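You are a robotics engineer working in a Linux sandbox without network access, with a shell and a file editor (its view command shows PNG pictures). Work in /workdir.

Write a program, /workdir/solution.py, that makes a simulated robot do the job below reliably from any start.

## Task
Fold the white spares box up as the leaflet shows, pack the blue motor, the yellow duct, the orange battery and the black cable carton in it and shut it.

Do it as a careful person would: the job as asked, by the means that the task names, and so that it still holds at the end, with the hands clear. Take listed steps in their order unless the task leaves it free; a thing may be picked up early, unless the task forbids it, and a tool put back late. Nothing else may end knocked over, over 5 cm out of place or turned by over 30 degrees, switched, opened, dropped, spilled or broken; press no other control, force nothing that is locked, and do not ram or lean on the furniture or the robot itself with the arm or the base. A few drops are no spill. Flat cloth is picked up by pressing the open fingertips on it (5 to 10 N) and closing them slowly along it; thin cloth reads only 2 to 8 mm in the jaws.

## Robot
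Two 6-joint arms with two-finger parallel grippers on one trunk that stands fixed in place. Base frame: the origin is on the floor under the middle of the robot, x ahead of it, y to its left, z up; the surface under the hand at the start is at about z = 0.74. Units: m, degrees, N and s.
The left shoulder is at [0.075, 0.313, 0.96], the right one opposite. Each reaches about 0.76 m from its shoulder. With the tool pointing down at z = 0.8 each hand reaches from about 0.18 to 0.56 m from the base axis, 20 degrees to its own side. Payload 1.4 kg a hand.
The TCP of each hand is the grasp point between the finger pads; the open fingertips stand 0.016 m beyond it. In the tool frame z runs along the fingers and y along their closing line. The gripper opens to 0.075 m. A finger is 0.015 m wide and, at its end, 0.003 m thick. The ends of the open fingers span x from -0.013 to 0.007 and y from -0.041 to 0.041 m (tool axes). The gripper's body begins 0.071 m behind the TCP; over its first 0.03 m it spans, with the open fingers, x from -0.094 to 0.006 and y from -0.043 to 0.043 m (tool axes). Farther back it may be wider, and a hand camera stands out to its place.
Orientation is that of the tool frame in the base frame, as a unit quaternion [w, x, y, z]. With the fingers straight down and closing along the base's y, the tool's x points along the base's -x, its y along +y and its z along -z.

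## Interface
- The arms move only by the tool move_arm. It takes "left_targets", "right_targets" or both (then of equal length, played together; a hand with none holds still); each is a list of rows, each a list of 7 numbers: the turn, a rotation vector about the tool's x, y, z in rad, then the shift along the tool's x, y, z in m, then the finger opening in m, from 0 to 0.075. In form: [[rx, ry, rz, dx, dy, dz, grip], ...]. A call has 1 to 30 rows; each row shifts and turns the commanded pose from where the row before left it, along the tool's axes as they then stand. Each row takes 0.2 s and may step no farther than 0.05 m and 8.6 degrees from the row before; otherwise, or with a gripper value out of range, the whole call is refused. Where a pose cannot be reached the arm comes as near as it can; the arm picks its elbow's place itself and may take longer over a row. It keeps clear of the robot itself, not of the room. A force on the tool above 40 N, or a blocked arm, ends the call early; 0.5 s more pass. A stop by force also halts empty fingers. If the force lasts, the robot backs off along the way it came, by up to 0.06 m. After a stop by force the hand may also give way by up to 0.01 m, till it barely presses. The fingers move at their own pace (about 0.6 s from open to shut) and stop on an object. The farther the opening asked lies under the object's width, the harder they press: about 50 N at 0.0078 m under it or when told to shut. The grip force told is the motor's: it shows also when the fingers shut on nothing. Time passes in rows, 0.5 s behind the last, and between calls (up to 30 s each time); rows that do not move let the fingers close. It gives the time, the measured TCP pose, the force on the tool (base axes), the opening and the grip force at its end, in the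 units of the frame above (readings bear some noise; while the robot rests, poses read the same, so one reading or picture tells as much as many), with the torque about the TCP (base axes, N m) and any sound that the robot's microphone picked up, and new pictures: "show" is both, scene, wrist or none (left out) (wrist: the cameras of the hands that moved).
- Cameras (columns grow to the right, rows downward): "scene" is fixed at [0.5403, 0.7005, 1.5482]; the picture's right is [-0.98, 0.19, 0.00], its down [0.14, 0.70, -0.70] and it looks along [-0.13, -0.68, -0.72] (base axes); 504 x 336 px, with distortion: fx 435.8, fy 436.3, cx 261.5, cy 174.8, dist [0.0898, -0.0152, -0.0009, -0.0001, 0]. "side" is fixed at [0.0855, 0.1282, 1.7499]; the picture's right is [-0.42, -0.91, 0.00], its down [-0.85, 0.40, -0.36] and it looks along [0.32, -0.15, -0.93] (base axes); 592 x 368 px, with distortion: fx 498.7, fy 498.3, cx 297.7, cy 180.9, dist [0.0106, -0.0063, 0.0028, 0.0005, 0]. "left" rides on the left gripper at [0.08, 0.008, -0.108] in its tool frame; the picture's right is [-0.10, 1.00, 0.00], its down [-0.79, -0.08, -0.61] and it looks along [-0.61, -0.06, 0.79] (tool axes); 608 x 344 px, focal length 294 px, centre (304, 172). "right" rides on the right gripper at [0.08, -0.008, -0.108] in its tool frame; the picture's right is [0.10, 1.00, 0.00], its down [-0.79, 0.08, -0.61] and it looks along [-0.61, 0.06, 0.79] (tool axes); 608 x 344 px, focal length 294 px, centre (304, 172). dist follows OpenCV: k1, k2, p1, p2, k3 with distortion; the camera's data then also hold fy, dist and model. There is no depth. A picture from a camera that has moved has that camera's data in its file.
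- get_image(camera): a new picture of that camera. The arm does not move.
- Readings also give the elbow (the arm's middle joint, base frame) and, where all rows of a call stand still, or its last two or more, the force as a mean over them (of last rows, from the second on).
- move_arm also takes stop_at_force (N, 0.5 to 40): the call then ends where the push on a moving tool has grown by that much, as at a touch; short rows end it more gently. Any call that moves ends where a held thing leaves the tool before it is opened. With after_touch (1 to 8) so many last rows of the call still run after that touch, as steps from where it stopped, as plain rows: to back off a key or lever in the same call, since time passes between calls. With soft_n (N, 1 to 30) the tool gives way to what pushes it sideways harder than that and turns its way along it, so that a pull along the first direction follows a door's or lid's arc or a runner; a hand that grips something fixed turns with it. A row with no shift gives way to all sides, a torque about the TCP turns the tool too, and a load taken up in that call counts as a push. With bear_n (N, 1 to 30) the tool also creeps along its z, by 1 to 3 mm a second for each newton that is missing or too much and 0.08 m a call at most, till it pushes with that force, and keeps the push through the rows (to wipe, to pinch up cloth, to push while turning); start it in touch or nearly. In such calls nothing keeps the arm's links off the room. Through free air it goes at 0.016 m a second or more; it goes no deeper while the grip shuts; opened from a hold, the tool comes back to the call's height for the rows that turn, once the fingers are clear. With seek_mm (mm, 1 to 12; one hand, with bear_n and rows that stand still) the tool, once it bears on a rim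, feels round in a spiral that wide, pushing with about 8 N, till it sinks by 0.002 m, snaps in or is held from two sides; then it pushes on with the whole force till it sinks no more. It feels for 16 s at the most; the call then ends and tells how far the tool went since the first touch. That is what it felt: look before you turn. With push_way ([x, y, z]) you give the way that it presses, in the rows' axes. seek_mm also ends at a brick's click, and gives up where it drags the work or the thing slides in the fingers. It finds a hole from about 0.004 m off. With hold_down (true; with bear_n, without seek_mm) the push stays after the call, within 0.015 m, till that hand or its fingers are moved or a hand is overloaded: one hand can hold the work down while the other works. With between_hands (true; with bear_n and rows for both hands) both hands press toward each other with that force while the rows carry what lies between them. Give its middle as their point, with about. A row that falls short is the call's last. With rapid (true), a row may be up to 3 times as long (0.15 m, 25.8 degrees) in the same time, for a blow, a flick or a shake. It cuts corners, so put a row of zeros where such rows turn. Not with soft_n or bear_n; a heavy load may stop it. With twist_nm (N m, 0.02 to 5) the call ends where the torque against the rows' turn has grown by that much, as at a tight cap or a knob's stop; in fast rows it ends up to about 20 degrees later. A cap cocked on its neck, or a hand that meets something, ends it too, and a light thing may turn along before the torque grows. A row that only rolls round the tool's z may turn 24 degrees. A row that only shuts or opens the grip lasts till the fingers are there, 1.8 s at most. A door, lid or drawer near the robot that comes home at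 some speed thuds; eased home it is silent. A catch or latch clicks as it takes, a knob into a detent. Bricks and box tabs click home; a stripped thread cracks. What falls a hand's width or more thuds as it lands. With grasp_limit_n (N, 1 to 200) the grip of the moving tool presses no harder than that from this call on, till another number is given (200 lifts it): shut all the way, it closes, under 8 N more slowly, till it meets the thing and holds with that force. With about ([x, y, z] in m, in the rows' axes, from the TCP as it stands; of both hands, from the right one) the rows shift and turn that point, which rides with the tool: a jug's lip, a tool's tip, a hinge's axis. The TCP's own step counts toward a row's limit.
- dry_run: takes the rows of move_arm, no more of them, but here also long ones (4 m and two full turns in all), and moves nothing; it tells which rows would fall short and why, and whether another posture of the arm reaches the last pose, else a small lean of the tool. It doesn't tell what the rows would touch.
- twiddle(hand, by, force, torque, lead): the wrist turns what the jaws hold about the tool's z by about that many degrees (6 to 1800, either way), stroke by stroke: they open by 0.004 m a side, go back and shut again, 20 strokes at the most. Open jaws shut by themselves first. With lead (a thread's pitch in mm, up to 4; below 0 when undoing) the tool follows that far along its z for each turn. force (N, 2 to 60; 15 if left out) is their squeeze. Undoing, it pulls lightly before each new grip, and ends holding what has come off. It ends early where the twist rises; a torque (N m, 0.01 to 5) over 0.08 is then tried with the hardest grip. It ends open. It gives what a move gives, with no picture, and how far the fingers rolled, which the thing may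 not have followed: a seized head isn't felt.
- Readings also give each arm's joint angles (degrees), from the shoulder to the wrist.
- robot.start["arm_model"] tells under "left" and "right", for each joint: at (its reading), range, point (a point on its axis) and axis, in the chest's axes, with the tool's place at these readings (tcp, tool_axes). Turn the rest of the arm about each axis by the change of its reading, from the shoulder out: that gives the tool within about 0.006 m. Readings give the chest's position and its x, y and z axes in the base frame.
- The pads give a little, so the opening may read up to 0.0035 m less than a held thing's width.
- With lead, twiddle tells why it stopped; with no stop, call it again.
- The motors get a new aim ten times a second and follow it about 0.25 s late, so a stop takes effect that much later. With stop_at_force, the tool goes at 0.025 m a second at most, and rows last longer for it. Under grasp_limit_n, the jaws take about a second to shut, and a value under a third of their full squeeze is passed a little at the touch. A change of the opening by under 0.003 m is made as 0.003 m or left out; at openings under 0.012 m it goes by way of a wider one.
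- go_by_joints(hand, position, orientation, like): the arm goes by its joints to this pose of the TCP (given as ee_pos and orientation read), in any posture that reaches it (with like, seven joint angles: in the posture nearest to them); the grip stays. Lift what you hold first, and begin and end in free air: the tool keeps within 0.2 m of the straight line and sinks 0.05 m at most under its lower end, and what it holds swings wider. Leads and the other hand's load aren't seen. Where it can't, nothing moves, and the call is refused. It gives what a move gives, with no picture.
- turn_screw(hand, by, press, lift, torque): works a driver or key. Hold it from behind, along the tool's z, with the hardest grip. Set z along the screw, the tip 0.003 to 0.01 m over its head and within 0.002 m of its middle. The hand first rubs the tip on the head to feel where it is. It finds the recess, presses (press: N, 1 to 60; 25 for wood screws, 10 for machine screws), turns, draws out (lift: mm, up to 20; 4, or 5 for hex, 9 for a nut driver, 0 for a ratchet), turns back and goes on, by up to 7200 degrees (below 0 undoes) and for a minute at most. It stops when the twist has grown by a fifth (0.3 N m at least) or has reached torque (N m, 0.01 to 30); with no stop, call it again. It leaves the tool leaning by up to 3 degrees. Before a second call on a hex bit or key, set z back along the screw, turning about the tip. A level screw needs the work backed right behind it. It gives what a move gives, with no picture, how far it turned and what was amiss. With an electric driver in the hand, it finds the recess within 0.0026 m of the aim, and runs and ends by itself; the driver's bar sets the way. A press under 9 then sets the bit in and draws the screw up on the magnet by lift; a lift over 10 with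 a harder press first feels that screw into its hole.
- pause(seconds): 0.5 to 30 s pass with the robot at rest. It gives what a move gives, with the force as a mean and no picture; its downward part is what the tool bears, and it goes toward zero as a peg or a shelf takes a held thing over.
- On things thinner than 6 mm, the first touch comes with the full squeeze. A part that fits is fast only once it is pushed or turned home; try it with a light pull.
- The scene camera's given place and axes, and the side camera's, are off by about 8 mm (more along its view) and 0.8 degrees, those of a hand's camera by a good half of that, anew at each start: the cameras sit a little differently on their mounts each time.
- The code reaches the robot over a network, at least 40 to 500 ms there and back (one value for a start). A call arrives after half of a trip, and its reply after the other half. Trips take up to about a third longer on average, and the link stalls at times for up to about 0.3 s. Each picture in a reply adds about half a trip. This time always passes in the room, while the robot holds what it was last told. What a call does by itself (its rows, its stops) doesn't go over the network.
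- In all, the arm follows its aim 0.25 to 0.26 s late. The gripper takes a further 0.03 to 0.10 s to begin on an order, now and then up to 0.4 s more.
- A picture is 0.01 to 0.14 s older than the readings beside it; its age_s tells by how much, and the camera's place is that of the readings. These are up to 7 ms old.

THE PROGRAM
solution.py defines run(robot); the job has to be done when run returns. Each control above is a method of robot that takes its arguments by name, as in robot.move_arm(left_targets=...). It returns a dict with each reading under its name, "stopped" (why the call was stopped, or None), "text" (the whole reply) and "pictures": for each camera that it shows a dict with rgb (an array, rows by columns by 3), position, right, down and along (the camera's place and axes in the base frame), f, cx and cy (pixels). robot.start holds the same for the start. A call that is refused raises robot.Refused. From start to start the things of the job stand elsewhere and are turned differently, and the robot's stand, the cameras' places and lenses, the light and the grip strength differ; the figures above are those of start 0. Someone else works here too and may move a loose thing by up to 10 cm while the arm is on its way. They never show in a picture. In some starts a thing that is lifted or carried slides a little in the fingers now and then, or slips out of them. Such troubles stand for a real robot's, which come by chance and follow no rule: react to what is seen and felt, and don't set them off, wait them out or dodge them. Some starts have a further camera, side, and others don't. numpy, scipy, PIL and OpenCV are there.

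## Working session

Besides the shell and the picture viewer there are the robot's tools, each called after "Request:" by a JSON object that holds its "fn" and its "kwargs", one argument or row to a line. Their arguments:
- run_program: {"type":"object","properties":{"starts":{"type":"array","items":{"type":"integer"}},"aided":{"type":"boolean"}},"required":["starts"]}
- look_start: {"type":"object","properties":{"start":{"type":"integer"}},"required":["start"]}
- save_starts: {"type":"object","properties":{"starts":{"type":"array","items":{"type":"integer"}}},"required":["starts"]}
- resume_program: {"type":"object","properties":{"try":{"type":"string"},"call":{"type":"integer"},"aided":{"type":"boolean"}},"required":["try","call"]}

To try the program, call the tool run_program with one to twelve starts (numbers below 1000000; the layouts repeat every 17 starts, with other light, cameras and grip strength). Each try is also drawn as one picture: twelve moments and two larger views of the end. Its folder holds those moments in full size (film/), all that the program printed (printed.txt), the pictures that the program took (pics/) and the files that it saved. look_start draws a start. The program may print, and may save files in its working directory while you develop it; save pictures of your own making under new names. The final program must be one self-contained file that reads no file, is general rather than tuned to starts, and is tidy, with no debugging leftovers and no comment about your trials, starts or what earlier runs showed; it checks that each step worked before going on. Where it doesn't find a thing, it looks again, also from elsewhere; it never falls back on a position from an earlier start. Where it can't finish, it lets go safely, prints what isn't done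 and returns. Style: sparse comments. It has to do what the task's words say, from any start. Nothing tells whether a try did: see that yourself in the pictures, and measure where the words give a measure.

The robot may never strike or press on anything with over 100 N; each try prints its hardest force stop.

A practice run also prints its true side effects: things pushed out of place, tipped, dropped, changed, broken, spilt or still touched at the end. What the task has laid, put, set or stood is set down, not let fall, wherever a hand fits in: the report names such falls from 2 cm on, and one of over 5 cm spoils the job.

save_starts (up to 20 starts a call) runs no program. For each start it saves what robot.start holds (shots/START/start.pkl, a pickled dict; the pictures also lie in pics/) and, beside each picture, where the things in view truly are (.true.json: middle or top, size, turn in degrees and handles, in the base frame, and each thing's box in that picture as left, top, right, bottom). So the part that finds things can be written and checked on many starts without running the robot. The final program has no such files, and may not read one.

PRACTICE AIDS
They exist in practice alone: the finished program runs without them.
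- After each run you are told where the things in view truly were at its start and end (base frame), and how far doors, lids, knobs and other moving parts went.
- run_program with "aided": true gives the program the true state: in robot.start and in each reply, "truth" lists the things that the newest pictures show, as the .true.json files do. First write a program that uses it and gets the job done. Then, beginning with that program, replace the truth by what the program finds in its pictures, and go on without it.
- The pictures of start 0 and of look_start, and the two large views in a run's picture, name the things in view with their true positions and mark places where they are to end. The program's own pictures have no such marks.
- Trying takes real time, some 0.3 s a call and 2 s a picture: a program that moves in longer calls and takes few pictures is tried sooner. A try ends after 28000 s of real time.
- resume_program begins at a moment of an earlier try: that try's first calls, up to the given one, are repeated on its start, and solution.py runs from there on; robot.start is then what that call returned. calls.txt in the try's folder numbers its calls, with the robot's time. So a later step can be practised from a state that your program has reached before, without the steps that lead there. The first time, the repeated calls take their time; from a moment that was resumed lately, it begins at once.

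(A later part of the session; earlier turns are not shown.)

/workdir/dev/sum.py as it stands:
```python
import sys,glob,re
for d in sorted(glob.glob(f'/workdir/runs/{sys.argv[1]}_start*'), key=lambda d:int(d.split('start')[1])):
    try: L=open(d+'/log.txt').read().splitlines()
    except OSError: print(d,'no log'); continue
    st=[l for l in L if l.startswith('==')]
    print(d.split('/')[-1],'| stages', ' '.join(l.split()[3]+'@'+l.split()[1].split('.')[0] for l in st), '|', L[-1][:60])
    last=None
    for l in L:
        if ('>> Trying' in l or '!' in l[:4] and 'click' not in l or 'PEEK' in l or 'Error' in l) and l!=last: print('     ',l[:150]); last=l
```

```bash
cd /workdir; python3 dev/sum.py 059
```

```text
059_start0 | stages 1@83 2@145 3@399 4@457 5@513 6@621 7@659 8@725 9@788 10@848 11@899 12@941 13@971 14@1000 | >> The box is folded, packed and shut.
      >> Trying to raise the sides: the right side still lies flat.
        ! 556.9 left hand out of reach, approached as far as the arm can: row 10 (row 10: the arm would meet the other arm; short by 0.003 m and 2.0 degrees
      >> Trying to roll in the front wall: the arm fell short.
        ! 561.2 left hand out of reach, approached as far as the arm can: row 1 (row 1: the arm would meet the other arm; short by 0.005 m and 0.0 degrees)
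        ! 562.3 right hand out of reach, approached as far as the arm can: row 2 (row 2: the arm would meet the other arm; short by 0.013 m and 3.0 degrees)
        ! 563.2 right hand out of reach, approached as far as the arm can: row 1 (row 1: the arm would meet the other arm; short by 0.012 m and 2.0 degrees)
        ! stopped 594.3 stopped in row 2 (right hand): the force on the tool passed its limit at 40 N (the readings are from after the stop); th
        ! stopped 909.4 stopped in row 2 (right hand): the force on the tool passed its limit at 40 N (the readings are from after the stop); th
      >> Trying to pack the orange battery: stopped in row 2 (right hand): the force on the tool passed its limit at 40 N (the readings are from after the s
        ! stopped 1048.7 stopped in row 2 (left hand): the force on the tool passed its limit at 40 N (the readings are from after the stop); the
        ! stopped 1051.6 stopped in row 11 (left hand): the force on the tool passed its limit at 41 N (the readings are from after the stop); th
        ! stopped 1054.8 stopped in row 11 (left hand): the force on the tool passed its limit at 42 N (the readings are from after the stop); th
        ! stopped 1057.8 stopped in row 11 (left hand): the force on the tool passed its limit at 40 N (the readings are from after the stop); th
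      >> Trying to shut the lid: stopped in row 11 (left hand): the force on the tool passed its limit at 40 N (the readings are from after the stop); the c
059_start1 | stages 1@84 2@148 3@337 4@396 5@512 6@615 7@651 8@723 9@787 10@849 11@903 12@946 13@977 14@1008 | >> Not done: shut the lid.
        ! 441.8 left hand out of reach, approached as far as the arm can: row 12 (row 12: the arm would meet the other arm; short by 0.003 m and 6.0 degrees
      >> Trying to fold in the ears of the right side: the arm fell short.
      >> Trying to pack the orange battery: the orange battery has moved.
        ! stopped 1056.5 stopped in row 2 (left hand): the force on the tool passed its limit at 41 N (the readings are from after the stop); the
        ! 1059.3 left hand out of reach, approached as far as the arm can: row 11 (row 11: the arm would meet the other arm; short by 0.011 m and 3.0 degree
        ! stopped 1059.3 stopped in row 11 (left hand): the force on the tool passed its limit at 42 N (the readings are from after the stop); th
        ! 1062.2 left hand out of reach, approached as far as the arm can: row 11 (row 11: the arm would meet the other arm; short by 0.012 m and 3.0 degree
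        ! stopped 1062.2 stopped in row 11 (left hand): the force on the tool passed its limit at 44 N (the readings are from after the stop); th
        ! 1065.1 left hand out of reach, approached as far as the arm can: row 11 (row 11: the arm would meet the other arm; short by 0.01 m and 2.0 degrees
        ! stopped 1065.1 stopped in row 11 (left hand): the force on the tool passed its limit at 44 N (the readings are from after the stop); th
      >> Trying to shut the lid: stopped in row 11 (left hand): the force on the tool passed its limit at 44 N (the readings are from after the stop); the c
        ! 1105.2 left hand out of reach, approached as far as the arm can: row 2 (row 2: the arm would meet the other arm; short by 0.006 m and 1.0 degrees)
        ! stopped 1105.2 stopped in row 2 (left hand): the arm was blocked (hand on the other arm); the commanded pose is now the measured one
        ! 1108.2 left hand out of reach, approached as far as the arm can: row 11 (row 11: the arm would meet the other arm; short by 0.012 m and 3.0 degree
      >> Trying to shut the lid: the arm fell short.
         1128.6 PEEK box off [-11.6  63.8  -5. ]
        ! stopped 1133.2 stopped in row 5 (left hand): the force on the tool passed its limit at 40 N (the readings are from after the stop); the
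         1164.9 PEEK box off [ -9.2 123.    1.9]
         1198.0 PEEK box off [ -9.5 126.1   0.1]
         1232.9 PEEK box off [ -8.2 126.3  -0. ]
         1266.8 PEEK box off [ -9.5 119.4   4.1]
         1302.4 PEEK box off [ -7.7 126.1   1. ]
         1337.4 PEEK box off [ -8.2 126.6   0.8]
         1374.1 PEEK box off [ -7.1 127.   -0.5]
         1409.2 PEEK box off [ -8.4 116.5  -0.3]
059_start2 | stages 1@92 2@185 3@336 4@456 5@515 6@622 | >> Not done: raise the lid, fold the left wing, fold the rig
      >> Trying to raise the lid: there is no room to raise the lid.
059_start3 | stages 1@85 2@129 3@309 4@362 5@443 6@555 7@593 8@661 9@722 10@778 11@857 12@883 13@914 14@947 | >> Not done: shut the lid.
        ! stopped 225.2 stopped in row 10 (left hand): the force on the tool passed its limit at 40 N (the readings are from after the stop); th
        ! stopped 530.9 stopped in row 2 (right hand): the force on the tool passed its limit at 40 N (the readings are from after the stop); th
        ! stopped 532.1 stopped in row 1 (right hand): the held thing left the tool; the commanded pose is now the measured one
      >> Trying to pack the black cable carton: there is no room to pack the black cable carton.
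        ! stopped 999.1 stopped in row 2 (left hand): the force on the tool passed its limit at 41 N (the readings are from after the stop); the
        ! stopped 1001.7 stopped in row 10 (left hand): the force on the tool passed its limit at 43 N (the readings are from after the stop); th
        ! stopped 1004.6 stopped in row 11 (left hand): the force on the tool passed its limit at 42 N (the readings are from after the stop); th
        ! stopped 1007.5 stopped in row 12 (left hand): the force on the tool passed its limit at 43 N (the readings are from after the stop); th
      >> Trying to shut the lid: stopped in row 12 (left hand): the force on the tool passed its limit at 43 N (the readings are from after the stop); the c
        ! stopped 1049.3 stopped in row 2 (left hand): the force on the tool passed its limit at 41 N (the readings are from after the stop) (han
        ! stopped 1052.4 stopped in row 11 (left hand): the force on the tool passed its limit at 42 N (the readings are from after the stop) (ha
        ! stopped 1055.5 stopped in row 11 (left hand): the force on the tool passed its limit at 42 N (the readings are from after the stop) (ha
        ! stopped 1058.8 stopped in row 11 (left hand): the arm was blocked (hand on the other arm); the commanded pose is now the measured one
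      >> Trying to shut the lid: stopped in row 11 (left hand): the arm was blocked (hand on the other arm); the commanded pose is now the measured one.
        ! stopped 1097.9 stopped in row 2 (left hand): the force on the tool passed its limit at 43 N (the readings are from after the stop); the
        ! stopped 1100.9 stopped in row 11 (left hand): the force on the tool passed its limit at 46 N (the readings are from after the stop); th
        ! stopped 1103.8 stopped in row 11 (left hand): the force on the tool passed its limit at 41 N (the readings are from after the stop); th
        ! stopped 1106.9 stopped in row 11 (left hand): the force on the tool passed its limit at 43 N (the readings are from after the stop); th
      >> Trying to shut the lid: stopped in row 11 (left hand): the force on the tool passed its limit at 43 N (the readings are from after the stop); the c
      >> Trying to shut the lid: there is no room to shut the lid.
059_start4 | stages 1@100 2@201 3@492 4@582 5@650 6@784 7@864 8@920 9@1003 10@1082 11@1152 12@1187 13@1227 14@1265 | >> The box is folded, packed and shut.
        ! stopped 315.2 stopped in row 10 (left hand): the force on the tool passed its limit at 40 N (the readings are from after the stop); th
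        ! stopped 758.6 stopped in row 2 (right hand): the force on the tool passed its limit at 40 N (the readings are from after the stop); th
        ! stopped 1423.3 stopped in row 2 (left hand): the arm was blocked (hand on something outside); the commanded pose is now the measured on
        ! stopped 1426.7 stopped in row 11 (left hand): the force on the tool passed its limit at 40 N (the readings are from after the stop); th
        ! stopped 1430.0 stopped in row 11 (left hand): the force on the tool passed its limit at 41 N (the readings are from after the stop); th
        ! stopped 1433.3 stopped in row 11 (left hand): the force on the tool passed its limit at 42 N (the readings are from after the stop); th
      >> Trying to shut the lid: stopped in row 11 (left hand): the force on the tool passed its limit at 42 N (the readings are from after the stop); the c
        ! stopped 1483.3 stopped in row 2 (left hand): the arm was blocked (hand on something outside); the commanded pose is now the measured on
        ! stopped 1486.6 stopped in row 11 (left hand): the force on the tool passed its limit at 43 N (the readings are from after the stop); th
        ! stopped 1490.0 stopped in row 11 (left hand): the arm was blocked (hand on something outside); the commanded pose is now the measured o
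        ! stopped 1493.5 stopped in row 11 (left hand): the arm was blocked (hand on something outside); the commanded pose is now the measured o
      >> Trying to shut the lid: stopped in row 11 (left hand): the arm was blocked (hand on something outside); the commanded pose is now the measured one.
        ! stopped 1543.8 stopped in row 2 (left hand): the arm was blocked (hand on something outside); the commanded pose is now the measured on
        ! stopped 1547.1 stopped in row 11 (left hand): the force on the tool passed its limit at 42 N (the readings are from after the stop); th
        ! stopped 1550.5 stopped in row 11 (left hand): the force on the tool passed its limit at 43 N (the readings are from after the stop); th
        ! stopped 1553.8 stopped in row 11 (left hand): the force on the tool passed its limit at 41 N (the readings are from after the stop); th
      >> Trying to shut the lid: stopped in row 11 (left hand): the force on the tool passed its limit at 41 N (the readings are from after the stop); the c
        ! stopped 1603.7 stopped in row 2 (left hand): the arm was blocked (hand on something outside); the commanded pose is now the measured on
        ! stopped 1607.0 stopped in row 11 (left hand): the force on the tool passed its limit at 43 N (the readings are from after the stop); th
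        ! stopped 1610.3 stopped in row 11 (left hand): the force on the tool passed its limit at 44 N (the readings are from after the stop); th
        ! stopped 1613.8 stopped in row 11 (left hand): the arm was blocked (hand on something outside); the commanded pose is now the measured o
      >> Trying to shut the lid: stopped in row 11 (left hand): the arm was blocked (hand on something outside); the commanded pose is now the measured one.
        ! stopped 1664.4 stopped in row 2 (left hand): the arm was blocked (hand on something outside); the commanded pose is now the measured on
        ! stopped 1667.7 stopped in row 11 (left hand): the arm was blocked (hand on something outside); the commanded pose is now the measured o
        ! stopped 1671.2 stopped in row 11 (left hand): the arm was blocked (hand on something outside); the commanded pose is now the measured o
        ! stopped 1674.7 stopped in row 11 (left hand): the arm was blocked (hand on something outside); the commanded pose is now the measured o
      >> Trying to shut the lid: stopped in row 11 (left hand): the arm was blocked (hand on something outside); the commanded pose is now the measured one.
        ! stopped 1726.0 stopped in row 2 (left hand): the arm was blocked (hand on something outside); the commanded pose is now the measured on
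        ! stopped 1729.4 stopped in row 11 (left hand): the arm was blocked (hand on something outside); the commanded pose is now the measured o
        ! stopped 1731.6 stopped in row 7 (left hand): the force on the tool passed its limit at 40 N (the readings are from after the stop); the
059_start5 | stages 1@80 | >> Not done: make room, raise the sides, fold in the ears of
        ! 125.7 right hand out of reach, approached as far as the arm can: row 1 (row 1: the arm would meet the robot's body; short by 0.004 m and 1.0 degre
      >> Trying to make room: the arm fell short.
        ! 151.2 right hand out of reach, approached as far as the arm can: row 1 (row 1: the arm would meet the robot's body; short by 0.005 m and 0.0 degre
      >> Trying to make room: the arm fell short.
        ! 174.8 right hand out of reach, approached as far as the arm can: row 1 (row 1: the arm would meet the robot's body; short by 0.009 m and 0.0 degre
      >> Trying to make room: the arm fell short.
        ! 198.2 right hand out of reach, approached as far as the arm can: row 1 (row 1: the arm would meet the robot's body; short by 0.007 m and 0.0 degre
      >> Trying to make room: the arm fell short.
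        ! 221.4 right hand out of reach, approached as far as the arm can: row 2 (row 2: the arm would meet the robot's body; short by 0.012 m and 0.0 degre
      >> Trying to make room: the arm fell short.
        ! 243.8 right hand out of reach, approached as far as the arm can: row 1 (row 1: the arm would meet the robot's body; short by 0.005 m and 0.0 degre
      >> Trying to make room: the arm fell short.
        ! 267.8 right hand out of reach, approached as far as the arm can: row 1 (row 1: the arm would meet the robot's body; short by 0.005 m and 0.0 degre
      >> Trying to make room: the arm fell short.
        ! 292.2 right hand out of reach, approached as far as the arm can: row 2 (row 2: the arm would meet the robot's body; short by 0.019 m and 0.0 degre
      >> Trying to make room: the arm fell short.
        ! 315.3 right hand out of reach, approached as far as the arm can: row 1 (row 1: the arm would meet the robot's body; short by 0.008 m and 0.0 degre
      >> Trying to make room: the arm fell short.
        ! 339.4 right hand out of reach, approached as far as the arm can: row 2 (row 2: the arm would meet the robot's body; short by 0.02 m and 0.0 degree
      >> Trying to make room: the arm fell short.
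        ! 362.2 right hand out of reach, approached as far as the arm can: row 2 (row 2: the arm would meet the robot's body; short by 0.02 m and 0.0 degree
      >> Trying to make room: the arm fell short.
        ! 385.4 right hand out of reach, approached as far as the arm can: row 2 (row 2: the arm would meet the robot's body; short by 0.018 m and 0.0 degre
      >> Trying to make room: the arm fell short.
059_start6 | stages 1@79 2@135 3@330 4@400 5@451 6@540 7@628 8@671 9@730 10@782 11@831 12@856 13@883 14@907 | >> The box is folded, packed and shut.
      >> Trying to raise the sides: the left side still lies flat.
        ! stopped 520.4 stopped in row 4 (right hand): the held thing left the tool; the commanded pose is now the measured one
        ! stopped 950.1 stopped in row 3 (left hand): the force on the tool passed its limit at 40 N (the readings are from after the stop); the
059_start7 | stages 1@92 2@162 | >> Not done: raise the sides, fold in the ears of the left s
      >> Trying to raise the sides: the left side still lies flat.
059_start8 | stages 1@87 2@177 3@352 | >> Not done: fold in the ears of the left side, fold in the 
      >> Trying to make room: the black cable carton has moved.
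        ! stopped 302.7 stopped in row 10 (right hand): the force on the tool passed its limit at 40 N (the readings are from after the stop); t
        ! 371.6 left hand out of reach, approached as far as the arm can: row 2 (row 2: the arm would meet the robot's body; short by 0.007 m and 0.0 degree
      >> Trying to fold in the ears of the left side: the arm fell short.
        ! 427.1 left hand out of reach, approached as far as the arm can: row 1 (row 1: the arm would meet the robot's body; short by 0.015 m and 0.0 degree
      >> Trying to fold in the ears of the left side: the arm fell short.
        ! 457.0 left hand out of reach, approached as far as the arm can: row 1 (row 1: the arm would meet the robot's body; short by 0.02 m and 1.0 degrees
      >> Trying to fold in the ears of the left side: the arm fell short.
        ! 487.4 left hand out of reach, approached as far as the arm can: row 1 (row 1: the arm would meet the robot's body; short by 0.004 m and 0.0 degree
      >> Trying to fold in the ears of the left side: the arm fell short.
        ! 517.0 left hand out of reach, approached as far as the arm can: row 1 (row 1: the arm would meet the robot's body; short by 0.016 m and 0.0 degree
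      >> Trying to fold in the ears of the left side: the arm fell short.
        ! 547.2 left hand out of reach, approached as far as the arm can: row 1 (row 1: the arm would meet the robot's body; short by 0.015 m and 0.0 degree
      >> Trying to fold in the ears of the left side: the arm fell short.
        ! 576.7 left hand out of reach, approached as far as the arm can: row 1 (row 1: the arm would meet the robot's body; short by 0.017 m and 0.0 degree
      >> Trying to fold in the ears of the left side: the arm fell short.
        ! 606.7 left hand out of reach, approached as far as the arm can: row 1 (row 1: the arm would meet the robot's body; short by 0.018 m and 0.0 degree
      >> Trying to fold in the ears of the left side: the arm fell short.
        ! 635.9 left hand out of reach, approached as far as the arm can: row 1 (row 1: the arm would meet the robot's body; short by 0.017 m and 0.0 degree
      >> Trying to fold in the ears of the left side: the arm fell short.
        ! 665.3 left hand out of reach, approached as far as the arm can: row 1 (row 1: the arm would meet the robot's body; short by 0.012 m and 0.0 degree
      >> Trying to fold in the ears of the left side: the arm fell short.
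        ! 695.5 left hand out of reach, approached as far as the arm can: row 1 (row 1: the arm would meet the robot's body; short by 0.013 m and 0.0 degree
      >> Trying to fold in the ears of the left side: the arm fell short.
059_start9 | stages 1@78 2@137 | >> Not done: raise the sides, fold in the ears of the left s
      >> Trying to raise the sides: the left side still lies flat.
059_start10 | stages 1@79 2@139 | >> Not done: raise the sides, fold in the ears of the left s
      >> Trying to raise the sides: the left side still lies flat.
      >> Trying to raise the sides: the right side still lies flat.
059_start15 | stages 1@89 2@132 3@471 4@562 5@644 6@748 7@786 8@838 9@907 10@969 11@1034 12@1064 13@1096 14@1124 | >> The box is folded, packed and shut.
        ! 185.9 right hand out of reach, approached as far as the arm can: row 3 (row 3: the arm would meet the other arm; short by 0.011 m and 4.0 degrees)
      >> Trying to raise the sides: the arm fell short.
        ! 194.4 right hand out of reach, approached as far as the arm can: row 2 (row 2: the arm would meet the other arm; short by 0.014 m and 0.0 degrees)
        ! stopped 227.1 stopped in row 2 (left hand): the force on the tool passed its limit at 40 N (the readings are from after the stop); the
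      >> Trying to raise the sides: stopped in row 2 (left hand): the force on the tool passed its limit at 40 N (the readings are from after the stop); the
```

```bash
cd /workdir && ls && wc -l src/*.py && cat mk.sh && cat src/a_kin.py src/b_rig.py
```

```text
bak
dev
mk.sh
old
pics
runs
shots
solution.py
src
start0
v
  163 src/a_kin.py
  346 src/b_rig.py
  127 src/c_box.py
  160 src/d_eye.py
  153 src/e_room.py
  212 src/f_survey.py
  528 src/g_skills.py
  254 src/h_job.py
 1943 total
#!/bin/bash
cat src/[a-z]_*.py dev/dbg.py "$@" > solution.py
"""Folds the spares box, packs it and shuts it. Lengths are in mm, angles in degrees, forces in N."""
import re
from collections import namedtuple
from contextlib import suppress
from copy import copy
from functools import partial

import cv2
import numpy as np
from scipy.ndimage import map_coordinates
from scipy.optimize import least_squares, minimize
from scipy.signal import find_peaks
from scipy.spatial.transform import Rotation

X, Y, Z = np.eye(3)
TABLE = 740.0


class Trouble(Exception):
    pass


class Cramped(Trouble):
    pass


# ---- frames ----

def frame(R=None, p=(0, 0, 0)):
    T = np.eye(4)
    T[:3, 3] = p
    if R is not None:
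        T[:3, :3] = R
    return T


def shift(*p):
    return frame(p=np.ravel(p))


def turn(axis, angle, about=(0, 0, 0)):
    x, y, z = np.asarray(axis, float) * np.radians(angle)
    a = np.sqrt(x * x + y * y + z * z) + 1e-12
    K = np.array([[0, -z, y], [z, 0, -x], [-y, x, 0]]) / a
    R = np.eye(3) + np.sin(a) * K + (1 - np.cos(a)) * K @ K
    return frame(R, about - R @ about)


def inv(T):
    return frame(T[:3, :3].T, -T[:3, :3].T @ T[:3, 3])


def at(T, points):
    return np.asarray(points, float) @ T[:3, :3].T + T[:3, 3]


def spin(T):
    return Rotation.from_matrix(T[:3, :3]).as_rotvec(degrees=True)


def nudge(v):
    return shift(v[:3]) @ turn(v[3:6], 1)


def blend(A, B, t):
    return frame((A @ turn(spin(inv(A) @ B), t))[:3, :3], A[:3, 3] + t * (B[:3, 3] - A[:3, 3]))


def unit(v):
    return np.asarray(v, float) / (np.linalg.norm(v) + 1e-12)


def heading(v):
    return np.degrees(np.arctan2(v[1], v[0]))


def wrap(angle, period=360):
    return (angle + period / 2) % period - period / 2


def cos(angle):
    return np.cos(np.radians(angle))


def sin(angle):
    return np.sin(np.radians(angle))


def tool(p, yaw=0, lean=0, roll=0):
    """A tool pose; with all angles 0 the fingers point down and close along y."""
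    return shift(p) @ turn(Z, yaw) @ turn(X, roll) @ turn(Y, 180 - lean)


# ---- the arms ----

LIMITS = np.array([[-148, 173], [-88, 118], [18, 175], [-88, 88], [2, 178], [-118, 118.]])
STIFFNESS = np.radians([80e3, 80e3, 80e3, 10e3, 10e3, 10e3])
STICK = np.array([0.46, 0.85, 0.62, 0.42, 0.42, 0.4])
BACKLASH = np.array([0.17, 0, 0, 0, 0, 0])
SHOULDER = np.array([60., -300, 960])
UPPER, FORE, FORE_BEND = 264, np.hypot(60, 245), heading([245, 60])
WRIST_TO_TCP = np.array([44, 0, 166.4])
TCP_TO_TIP = np.array([-3., 0, 16])
JOINTS = [(SHOULDER, Z), ((20, 0, 0), Y), ((0, 0, UPPER), Y), ((-60, 0, 245), Y), ((0, 0, 74), X), ((0, 0, 0), Z)]
ZERO = np.array([0, 0, 0, 0, 90, 0])


def links(side, q):
    """The frames of the six joints and of the TCP; side is 1 for the left arm and -1 for the right."""
    frames = [np.eye(4)]
    for (offset, axis), angle in zip(JOINTS, q - ZERO):
        frames.append(frames[-1] @ shift(offset) @ turn(axis, angle))
    frames.append(frames[-1] @ shift(WRIST_TO_TCP))
    mirror = np.diag([1., -side, 1, 1])
    return [mirror @ T @ mirror for T in frames[1:]]


def solve(side, T):
    """Joint angles for a pose of the TCP; out of reach, the elbow is straight."""
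    mirror = np.diag([1., -side, 1, 1])
    T = mirror @ T @ mirror
    w = at(T, -WRIST_TO_TCP) - SHOULDER
    M = turn(Z, -heading(w)) @ T
    pitch = heading([M[2, 2], M[0, 2]]) % 360
    out, up = np.hypot(w[0], w[1]) - 20 - 74 * sin(pitch), w[2] - 74 * cos(pitch)
    bend = np.degrees(np.arccos(np.clip((out ** 2 + up ** 2 - UPPER ** 2 - FORE ** 2) / (2 * UPPER * FORE), -1, 1)))
    lift = heading([up, out]) - heading([UPPER + FORE * cos(bend), FORE * sin(bend)])
    return np.array([heading(w), lift, bend + FORE_BEND, pitch - lift - bend - FORE_BEND,
                     np.degrees(np.arccos(np.clip(M[1, 2], -1, 1))), heading([M[1, 1], M[1, 0]])])


def droop(q):
    """How far the wrist hangs off what its motors tell."""
    return np.array([0, 0, 0, sin(q[1:4].sum()), 1.05 * cos(q[4]), 0])


def margin(q):
    return min((q - LIMITS[:, 0]).min(), (LIMITS[:, 1] - q).min())


def jacobian(side, q):
    frames = links(side, q)
    tip = at(frames[-1], TCP_TO_TIP)
    axes = np.array([T[:3, :3] @ (axis * [-side, 1, -side]) for T, (_, axis) in zip(frames, JOINTS)])
    arms = tip - np.array([T[:3, 3] for T in frames[:6]])
    return np.c_[np.cross(axes, arms), axes].T


FINGER = np.array([(x, r, z, r) for z, r, xs in ((12, 4, (-5, 2)), (2, 4, (-18, -8, 2)), (-12, 7, (-29, -15, -1)),
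                                                 (-28, 10, (-41, -22, -4)), (-48, 14, (-66, -37, -8))) for x in xs], float)
PALM = np.array([(x, y, -75, 17) for x in (-78, -55, -33, -10) for y in (-32, -11, 11, 32)], float)
WRIST = np.array([(-44, 0, z, 33) for z in (-110, -140, -170, -205)], float)
CAMERA = np.array([(20, 0, -105, 9), (40, 0, -105, 9), (60, 0, -105, 9), (83, 0, -115, 19)], float)
PLATE = np.array([(x, y, z, 0) for x in (-150, 158) for y in (-420, 420) for z in (860, 890)], float)


def body(frames, gap):
    """The arm as clusters of balls (x, y, z, radius): two fingers, palm, wrist, camera, forearm and upper arm."""
    finger = FINGER + [0, gap / 2, 0, 0]
    parts = [np.c_[at(frames[-1], balls[:, :3]), balls[:, 3]] for balls in (finger, finger * [1, -1, 1, 1], PALM, WRIST, CAMERA)]
    parts[3] = np.r_[parts[3], [(*at(frames[3], (-62, 0, 70)), 36)]]
    return parts + [np.c_[np.linspace(frames[i][:3, 3], frames[i + 1][:3, 3], 6), np.linspace(*radii, 6)]
                    for i, radii in ((2, (62, 42)), (1, (55, 55)))]

Way = namedtuple('Way', 'pose grip force torque', defaults=(None, np.zeros(3), np.zeros(3)))


def as_way(way):
    return way if isinstance(way, Way) else Way(way)


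def up(way, height, grip=None):
    way = as_way(way)
    return Way(shift(0, 0, height) @ way.pose, way.grip if grip is None else grip)


def play(force):
    """How far the readings run ahead of a loaded fingertip."""
    return np.array([2.2, 2.2, 0.7]) * force / np.hypot(np.linalg.norm(force), 2.5) + np.array([0.28, 0.28, 0.1]) * force


class Hand:
    """One arm. Its poses are those of the point between the fingertips, as it truly lies."""

    def __init__(self, name, reading):
        self.name = name
        self.side = 1 if name == 'left' else -1
        self.shoulder = SHOULDER * [1, -self.side, 1]
        self.aim = None
        self.read(reading)
        self.mount = inv(links(self.side, self.q)[-1] @ shift(TCP_TO_TIP)) @ lens(reading['pictures'][name])
        self.correct(np.zeros(18))
        self.load = np.zeros((0, 4))
        self.grip = min(self.gap, 75)
        self.rest()

    def read(self, reading):
        w, *xyz = reading[self.name + '_orientation']
        R = Rotation.from_quat([*xyz, w]).as_matrix()
        self.q = self.motors = solve(self.side, frame(R, 1000 * np.array(reading[self.name + '_ee_pos'])))
        if self.aim is not None:
            self.q = self.motors - BACKLASH * np.tanh((self.aim - self.motors) / 0.12)
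        self.gap = 1000 * reading[self.name + '_finger_gap']
        self.force = np.array(reading[self.name + '_force'])

    def correct(self, errors):
        """Takes in the joints' offsets and how far the arm's foot and the camera lie off their places."""
        self.offsets = errors[:6] + (0.3, 1.3, 0, 0, 0.3, 0)
        self.foot = shift(self.shoulder) @ nudge(errors[6:12] + (0, 0, 0, 0, -1.1, 0)) @ shift(-self.shoulder)
        self.camera = self.mount @ nudge(errors[12:])

    def rest(self):
        self.aim = self.motors.copy()
        self.goal = Way(self.pose(), self.grip)

    def pose(self, q=None):
        q = self.q if q is None else q
        return self.foot @ links(self.side, q + self.offsets + droop(q))[-1] @ shift(TCP_TO_TIP)

    def eye(self, q=None):
        return self.pose(q) @ self.camera

    def body(self, q=None, gap=None):
        q = self.q if q is None else q
        return body([self.foot @ T for T in links(self.side, q + self.offsets + droop(q))], self.gap if gap is None else gap)

    def joints(self, pose):
        q = solve(self.side, inv(self.foot) @ pose @ shift(-TCP_TO_TIP)) - self.offsets
        return q - droop(q - droop(q))

    def slack(self, way):
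        q = self.joints(way.pose)
        return min(margin(q), margin(q + self.bias(way, q)) + 2) if way.force.any() else margin(q)

    def nearest(self, pose):
        """Joint angles that come near a pose, be it in reach or not."""
        for lean in range(0, 45, 3):
            along = np.cross(pose[:3, 3] - self.shoulder, Z)
            q = self.joints(turn(unit(along), lean, pose[:3, 3]) @ pose)
            if q[2] > LIMITS[2, 0] + 4 and q[3] < LIMITS[3, 1] - 2:
                break
        return np.clip(q, LIMITS[:, 0] + 1.5, LIMITS[:, 1] - 1.5)

    def bias(self, way, q):
        """How far the soft joints' aims must lie off q to press as the way asks."""
        J = jacobian(self.side, q)
        return J.T @ np.r_[way.force, way.torque] / STIFFNESS + np.degrees(np.linalg.solve(J, np.r_[play(way.force), 0, 0, 0]))

    def touch(self, point=(0, 0, 0)):
        """Where a point of the fingertips lies under the present load."""
        return at(self.pose(), point) - play(self.push())

    def push(self):
        """The force that the fingertips put on the world, from how far the joints have given way."""
        J = jacobian(self.side, self.q)[:3].T / (STIFFNESS * STICK)[:, None]
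        return np.linalg.lstsq(J, (self.aim - self.q) / STICK, rcond=None)[0]

    def lead(self, ways):
        """Joint aims that run ahead of the ways by what the joints' friction holds back."""
        last = self.joints(self.goal.pose)
        ahead = np.clip(self.aim - last - self.bias(self.goal, last), -1.5 * STICK, 1.5 * STICK)
        aims = []
        for way in ways:
            q = self.joints(way.pose)
            ahead += np.clip(np.abs(q - last) / 0.25, 0, 1) * (np.sign(q - last) * STICK - ahead)
            aims.append(q + ahead + self.bias(way, q))
            last = q
        return aims

    def trimmed(self):
        """The joint aim that should take out the present error in free air."""
        error = self.joints(self.goal.pose) - self.q
        sign = np.sign(error)
        ahead = sign * np.clip(sign * (self.aim - self.q), 0.8 * STICK, 2.5 * STICK)
        return np.where(np.abs(error) > 0.08, self.q + error + ahead, self.aim)

    def step(self, aim):
        return inv(links(self.side, self.aim)[-1]) @ links(self.side, aim)[-1]

    def row(self, aim, grip):
        aim = np.clip(aim, LIMITS[:, 0] + 0.1, LIMITS[:, 1] - 0.1)
        step, self.aim, self.grip = self.step(aim), aim, grip
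        return [round(float(v), 7) for v in (*np.radians(spin(step)), *step[:3, 3] / 1000, np.clip(grip, 0, 75) / 1000)]


class Rig:
    """The robot, with what it knows of the room, the box and the parts."""

    def __init__(self, robot):
        self.robot = robot
        self.left, self.right = self.hands = [Hand(name, robot.start) for name in ('left', 'right')]
        self.eyes = {name: lens(picture) for name, picture in robot.start['pictures'].items() if name not in ('left', 'right')}
        self.room = self.box = None
        self.parts, self.packed, self.held = {}, {}, None
        self.stage, self.tidy = 0, False
        self.doubt, self.fixed, self.heard = (), (), ''
        self.rehearsing, self.ease, self.swept = False, 1, []

    def other(self, hand):
        return self.left if hand is self.right else self.right

    def facing(self, crease):
        """The hand on whose side a panel lies."""
        return self.left if crease[1, 1] > 0 else self.right

    def take(self, reply):
        for hand in self.hands:
            hand.read(reply)
        self.heard += ' '.join(re.findall(r'heard.*', reply['text']))
        self.reply = reply
        debug(self)
        return reply

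    def pause(self, seconds):
        if not self.rehearsing:
            self.take(self.robot.pause(seconds=seconds))

    def view(self, name, picture=None):
        picture = picture or self.robot.get_image(camera=name)['pictures'][name]
        hand = next((h for h in self.hands if h.name == name), None)
        view = View(name, picture, hand.eye() if hand else self.eyes[name])
        view.hand, view.q = hand, hand and hand.q
        view.arms = [(h, h.q, h.gap) for h in self.hands]
        view.hide()
        return view

    def send(self, steps, jolts=0, **options):
        """Plays steps of {hand: (joint aim, grip)}. A stop drops both hands' aims; after a jolt they are taken up again."""
        while steps:
            moving = list(steps[0])
            rows, sent = {h: [] for h in moving}, [{h: (h.aim, h.grip) for h in self.hands}]
            while steps and len(sent) <= 30 and list(steps[0]) == moving:
                gone = [h.step(steps[0][h][0]) for h in moving]
                parts = 1 + int(max(max(np.linalg.norm(T[:3, 3]) / 48, np.linalg.norm(spin(T)) / 8.3) for T in gone))
                step = steps.pop(0) if parts == 1 else {h: (h.aim + (q - h.aim) / parts, g) for h, (q, g) in steps[0].items()}
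                for h in moving:
                    rows[h].append(h.row(*step[h]))
                sent.append(sent[-1] | step)
            try:
                reply = self.take(self.robot.move_arm(**{h.name + '_targets': rows[h] for h in moving}, show='none', **options))
            except self.robot.Refused as refusal:
                for h in moving:
                    h.aim, h.grip = sent[0][h]
                raise Trouble(str(refusal))
            if reply['stopped'] or 'short by' in reply['text']:
                row = re.search(r'row (\d+)', reply['stopped'] or '')
                if not (row and jolts):
                    for hand in self.hands if reply['stopped'] else moving:
                        hand.rest()
                    raise Trouble(reply['stopped'] or 'the arm fell short')
                jolts -= 1
                for hand in self.hands:
                    hand.aim = hand.motors
                row = int(row[1])
                steps = [{h: (h.aim + t * (q - h.aim), g) for h, (q, g) in sent[row - 1].items()}
                         for t in np.linspace(0, 1, 11)[1:]] + sent[row:] + steps

    def move(self, paths, speed=120):
        """Plays ways for one hand or, in step, for both."""
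        ways = {h: [h.goal] for h in paths}
        for step in zip(*paths.values()):
            ends, count = dict(zip(paths, map(as_way, step))), 1
            for h, b in ends.items():
                a = ways[h][-1]
                b = ends[h] = b._replace(grip=a.grip if b.grip is None else b.grip)
                gone = inv(a.pose) @ b.pose
                far = np.linalg.norm(gone[:3, 3]) + 2.5 * np.linalg.norm(b.force - a.force)
                count = max(count, far / (0.2 * speed), abs(b.grip - a.grip) / max(0.2 * speed, 12),
                            np.linalg.norm(spin(gone)) / min(7, 0.12 * speed))
            count = int(np.ceil(count / (6 if self.rehearsing else 1) - 0.05))
            for h, b in ends.items():
                a = ways[h][-1]
                ways[h] += [Way(blend(a.pose, b.pose, t), *(u + t * (v - u) for u, v in zip(a[1:], b[1:])))
                            for t in np.arange(1, count + 1) / count]
        for h, path in ways.items():
            self.need(min(map(h.slack, path[1:])) / 5, f'the {h.name} hand cannot reach so far')
        if self.rehearsing:
            for step in list(zip(*ways.values()))[1:]:
                self.imagine(dict(zip(paths, step)))
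        else:
            aims = [zip(h.lead(path[1:]), [way.grip for way in path[1:]]) for h, path in ways.items()]
            pressing = any(way.force.any() or way.torque.any() for path in ways.values() for way in path)
            self.send([dict(zip(paths, step)) for step in zip(*aims)], jolts=3 if pressing else 0)
        for h in paths:
            h.goal = ways[h][-1]

    def settle(self, *hands, within=1.5):
        for _ in range(0 if self.rehearsing else 4):
            off = [h for h in hands if np.linalg.norm((h.pose() - h.goal.pose)[:3, 3]) > within]
            if off:
                self.send([{h: (h.trimmed(), h.grip) for h in off}])

    def squeeze(self, hand, grip, limit=200):
        if not self.rehearsing:
            self.send([{hand: (hand.aim, grip)}], jolts=3, grasp_limit_n=limit)
        hand.goal = hand.goal._replace(grip=grip)

    def clearance(self, postures, working=False):
        """The least room round hands in these (joint angles, opening); working fingers may touch the box and the table."""
        bodies = {h: np.vstack(h.body(*postures.get(h, ()))[:6]) for h in self.hands}
        a, b = bodies.values()
        gaps = [(np.linalg.norm(a[:, None, :3] - b[:, :3], axis=2) - a[:, 3:] - b[:, 3]).min() + 8]
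        for h in postures:
            balls = np.r_[np.c_[at(h.pose(postures[h][0]), h.load[:, :3]), h.load[:, 3]], bodies[h]]
            gaps.append(self.room_round(balls))
            balls = balls[len(h.load) + 2 * len(FINGER):] if working else balls
            heights = balls[:, 2] - TABLE - (0 if self.room else 70)
            if self.box:
                heights = np.minimum(heights, self.box.distance(balls[:, :3], self.doubt if working else ()))
            gaps.append((heights - balls[:, 3]).min())
        return min(gaps)

    def room_round(self, balls):
        points = balls[:, :3]
        apart = [np.linalg.norm(np.maximum(PLATE[0, :3] - points, points - PLATE[-1, :3]).clip(0), axis=1)]
        apart += [thing.distance(points) for name, thing in [('', self.room), *self.parts.items()] if thing and name != self.held]
        if self.rehearsing:
            self.swept = [*self.swept, balls[balls[:, 2] - balls[:, 3] < TABLE + 40]]
        return (np.min(apart, axis=0) - balls[:, 3]).min()

    def need(self, ease, what):
        """Ease is 1 for ample room and 0 for none; a rehearsal asks for some to spare."""
        self.ease = min(self.ease, ease)
        if ease < (0.2 if self.rehearsing else 0):
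            raise Trouble(what)

    def expect(self, fact, what):
        if not (fact or self.rehearsing):
            raise Trouble(what)

    def imagine(self, ways):
        for h, way in ways.items():
            h.q = h.aim = h.joints(way.pose)
            h.gap = way.grip
            self.need(way.pose[2, 3] > TABLE + 6 or self.room.bears(way.pose[:3, 3]), 'a finger would miss the table')
        self.need(self.clearance({h: (h.q, h.gap) for h in ways}, working=True) / 15, 'an arm would come too near something')

    def rehearse(self, skill, *how):
        """Goes through a skill in thought only; gives its ease and what it would sweep over."""
        kept = [(thing, copy(vars(thing))) for thing in (self, *self.hands)]
        self.rehearsing, self.ease, self.swept = True, 1, []
        self.parts, self.packed = copy(self.parts), copy(self.packed)
        try:
            skill(self, *how)
            return self.ease, self.swept
        except Trouble as trouble:
            WHY.append(str(trouble))
            return 0, self.swept
        finally:
            for thing, state in kept:
                vars(thing).update(state)

    def choose(self, skill, ways):
        """The first way in which a skill would go with ease, else the easiest, else None."""
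        best, most, wanted = None, 0, 0.85
        for how in ways:
            ease = self.rehearse(skill, *how)[0]
            if ease > most:
                best, most = how, ease
            wanted -= 0.05 if ease else 0.005 * bool(most)
            if most >= wanted:
                break
        return best

    def do(self, skill, ways=((),)):
        how = self.choose(skill, ways)
        if how is None:
            raise Trouble(f'there is no room to {skill.__name__.replace("_", " ")}')
        skill(self, *how)

    def route(self, ends, height):
        """Joint angles and openings that take the hands up to a height, over and down to their ends, if all is clear."""
        corners = {}
        for h, end in ends.items():
            high = [h.nearest(up(T, TABLE + height - T[2, 3]).pose) if T[2, 3] < TABLE + height else h.joints(T)
                    for T in (h.goal.pose, end.pose)]
            grips = 2 * [h.goal.grip] + 2 * [h.goal.grip if end.grip is None else end.grip]
            corners[h] = np.c_[[h.joints(h.goal.pose), *high, h.joints(end.pose)], grips]
        path = [{h: c[0] for h, c in corners.items()}]
        for leg in range(3):
            gone = [inv(h.pose(c[leg, :6])) @ h.pose(c[leg + 1, :6]) for h, c in corners.items()]
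            count = max(max(np.linalg.norm(T[:3, 3]) / 40, np.linalg.norm(spin(T)) / 6.3) for T in gone)
            count = 2 * int(np.ceil(count - 0.02) + (leg == 1))
            path += [{h: c[leg] + (c[leg + 1] - c[leg]) * (i + 1) / count for h, c in corners.items()} for i in range(count)]
        room = lambda i: self.clearance({h: (v[:6], v[6]) for h, v in path[i].items()})
        first, last = room(0), room(-1)
        for i in np.random.default_rng(0).permutation(len(path)):
            if room(i) < min(12, first - 2 + 3 * i, last - 2 + 3 * (len(path) - 1 - i)):
                return None
        return {h: [Way(h.pose(step[h][:6]), step[h][6]) for step in path[2::2]] for h in ends}

    def travel(self, ends):
        """Takes hands through free air."""
        ends = {h: as_way(end) for h, end in ends.items()}
        for h, end in ends.items():
            self.need(h.slack(end) / 5, f'the {h.name} hand cannot reach so far')
        if self.rehearsing:
            self.imagine({h: end._replace(grip=h.goal.grip if end.grip is None else end.grip) for h, end in ends.items()})
            for h, end in ends.items():
                h.goal = Way(end.pose, h.gap)
            return
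        for height in (0, 66, 80, 100, 130, 160, 200, 240, 280):
            route = self.route(ends, height)
            if route:
                return self.move(route, 240)
        if len(ends) == 1:
            raise Trouble('there is no free way for the hand')
        for h in sorted(ends, key=lambda h: h.side * (h.goal.pose - ends[h].pose)[1, 3]):
            self.travel({h: ends[h]})
```

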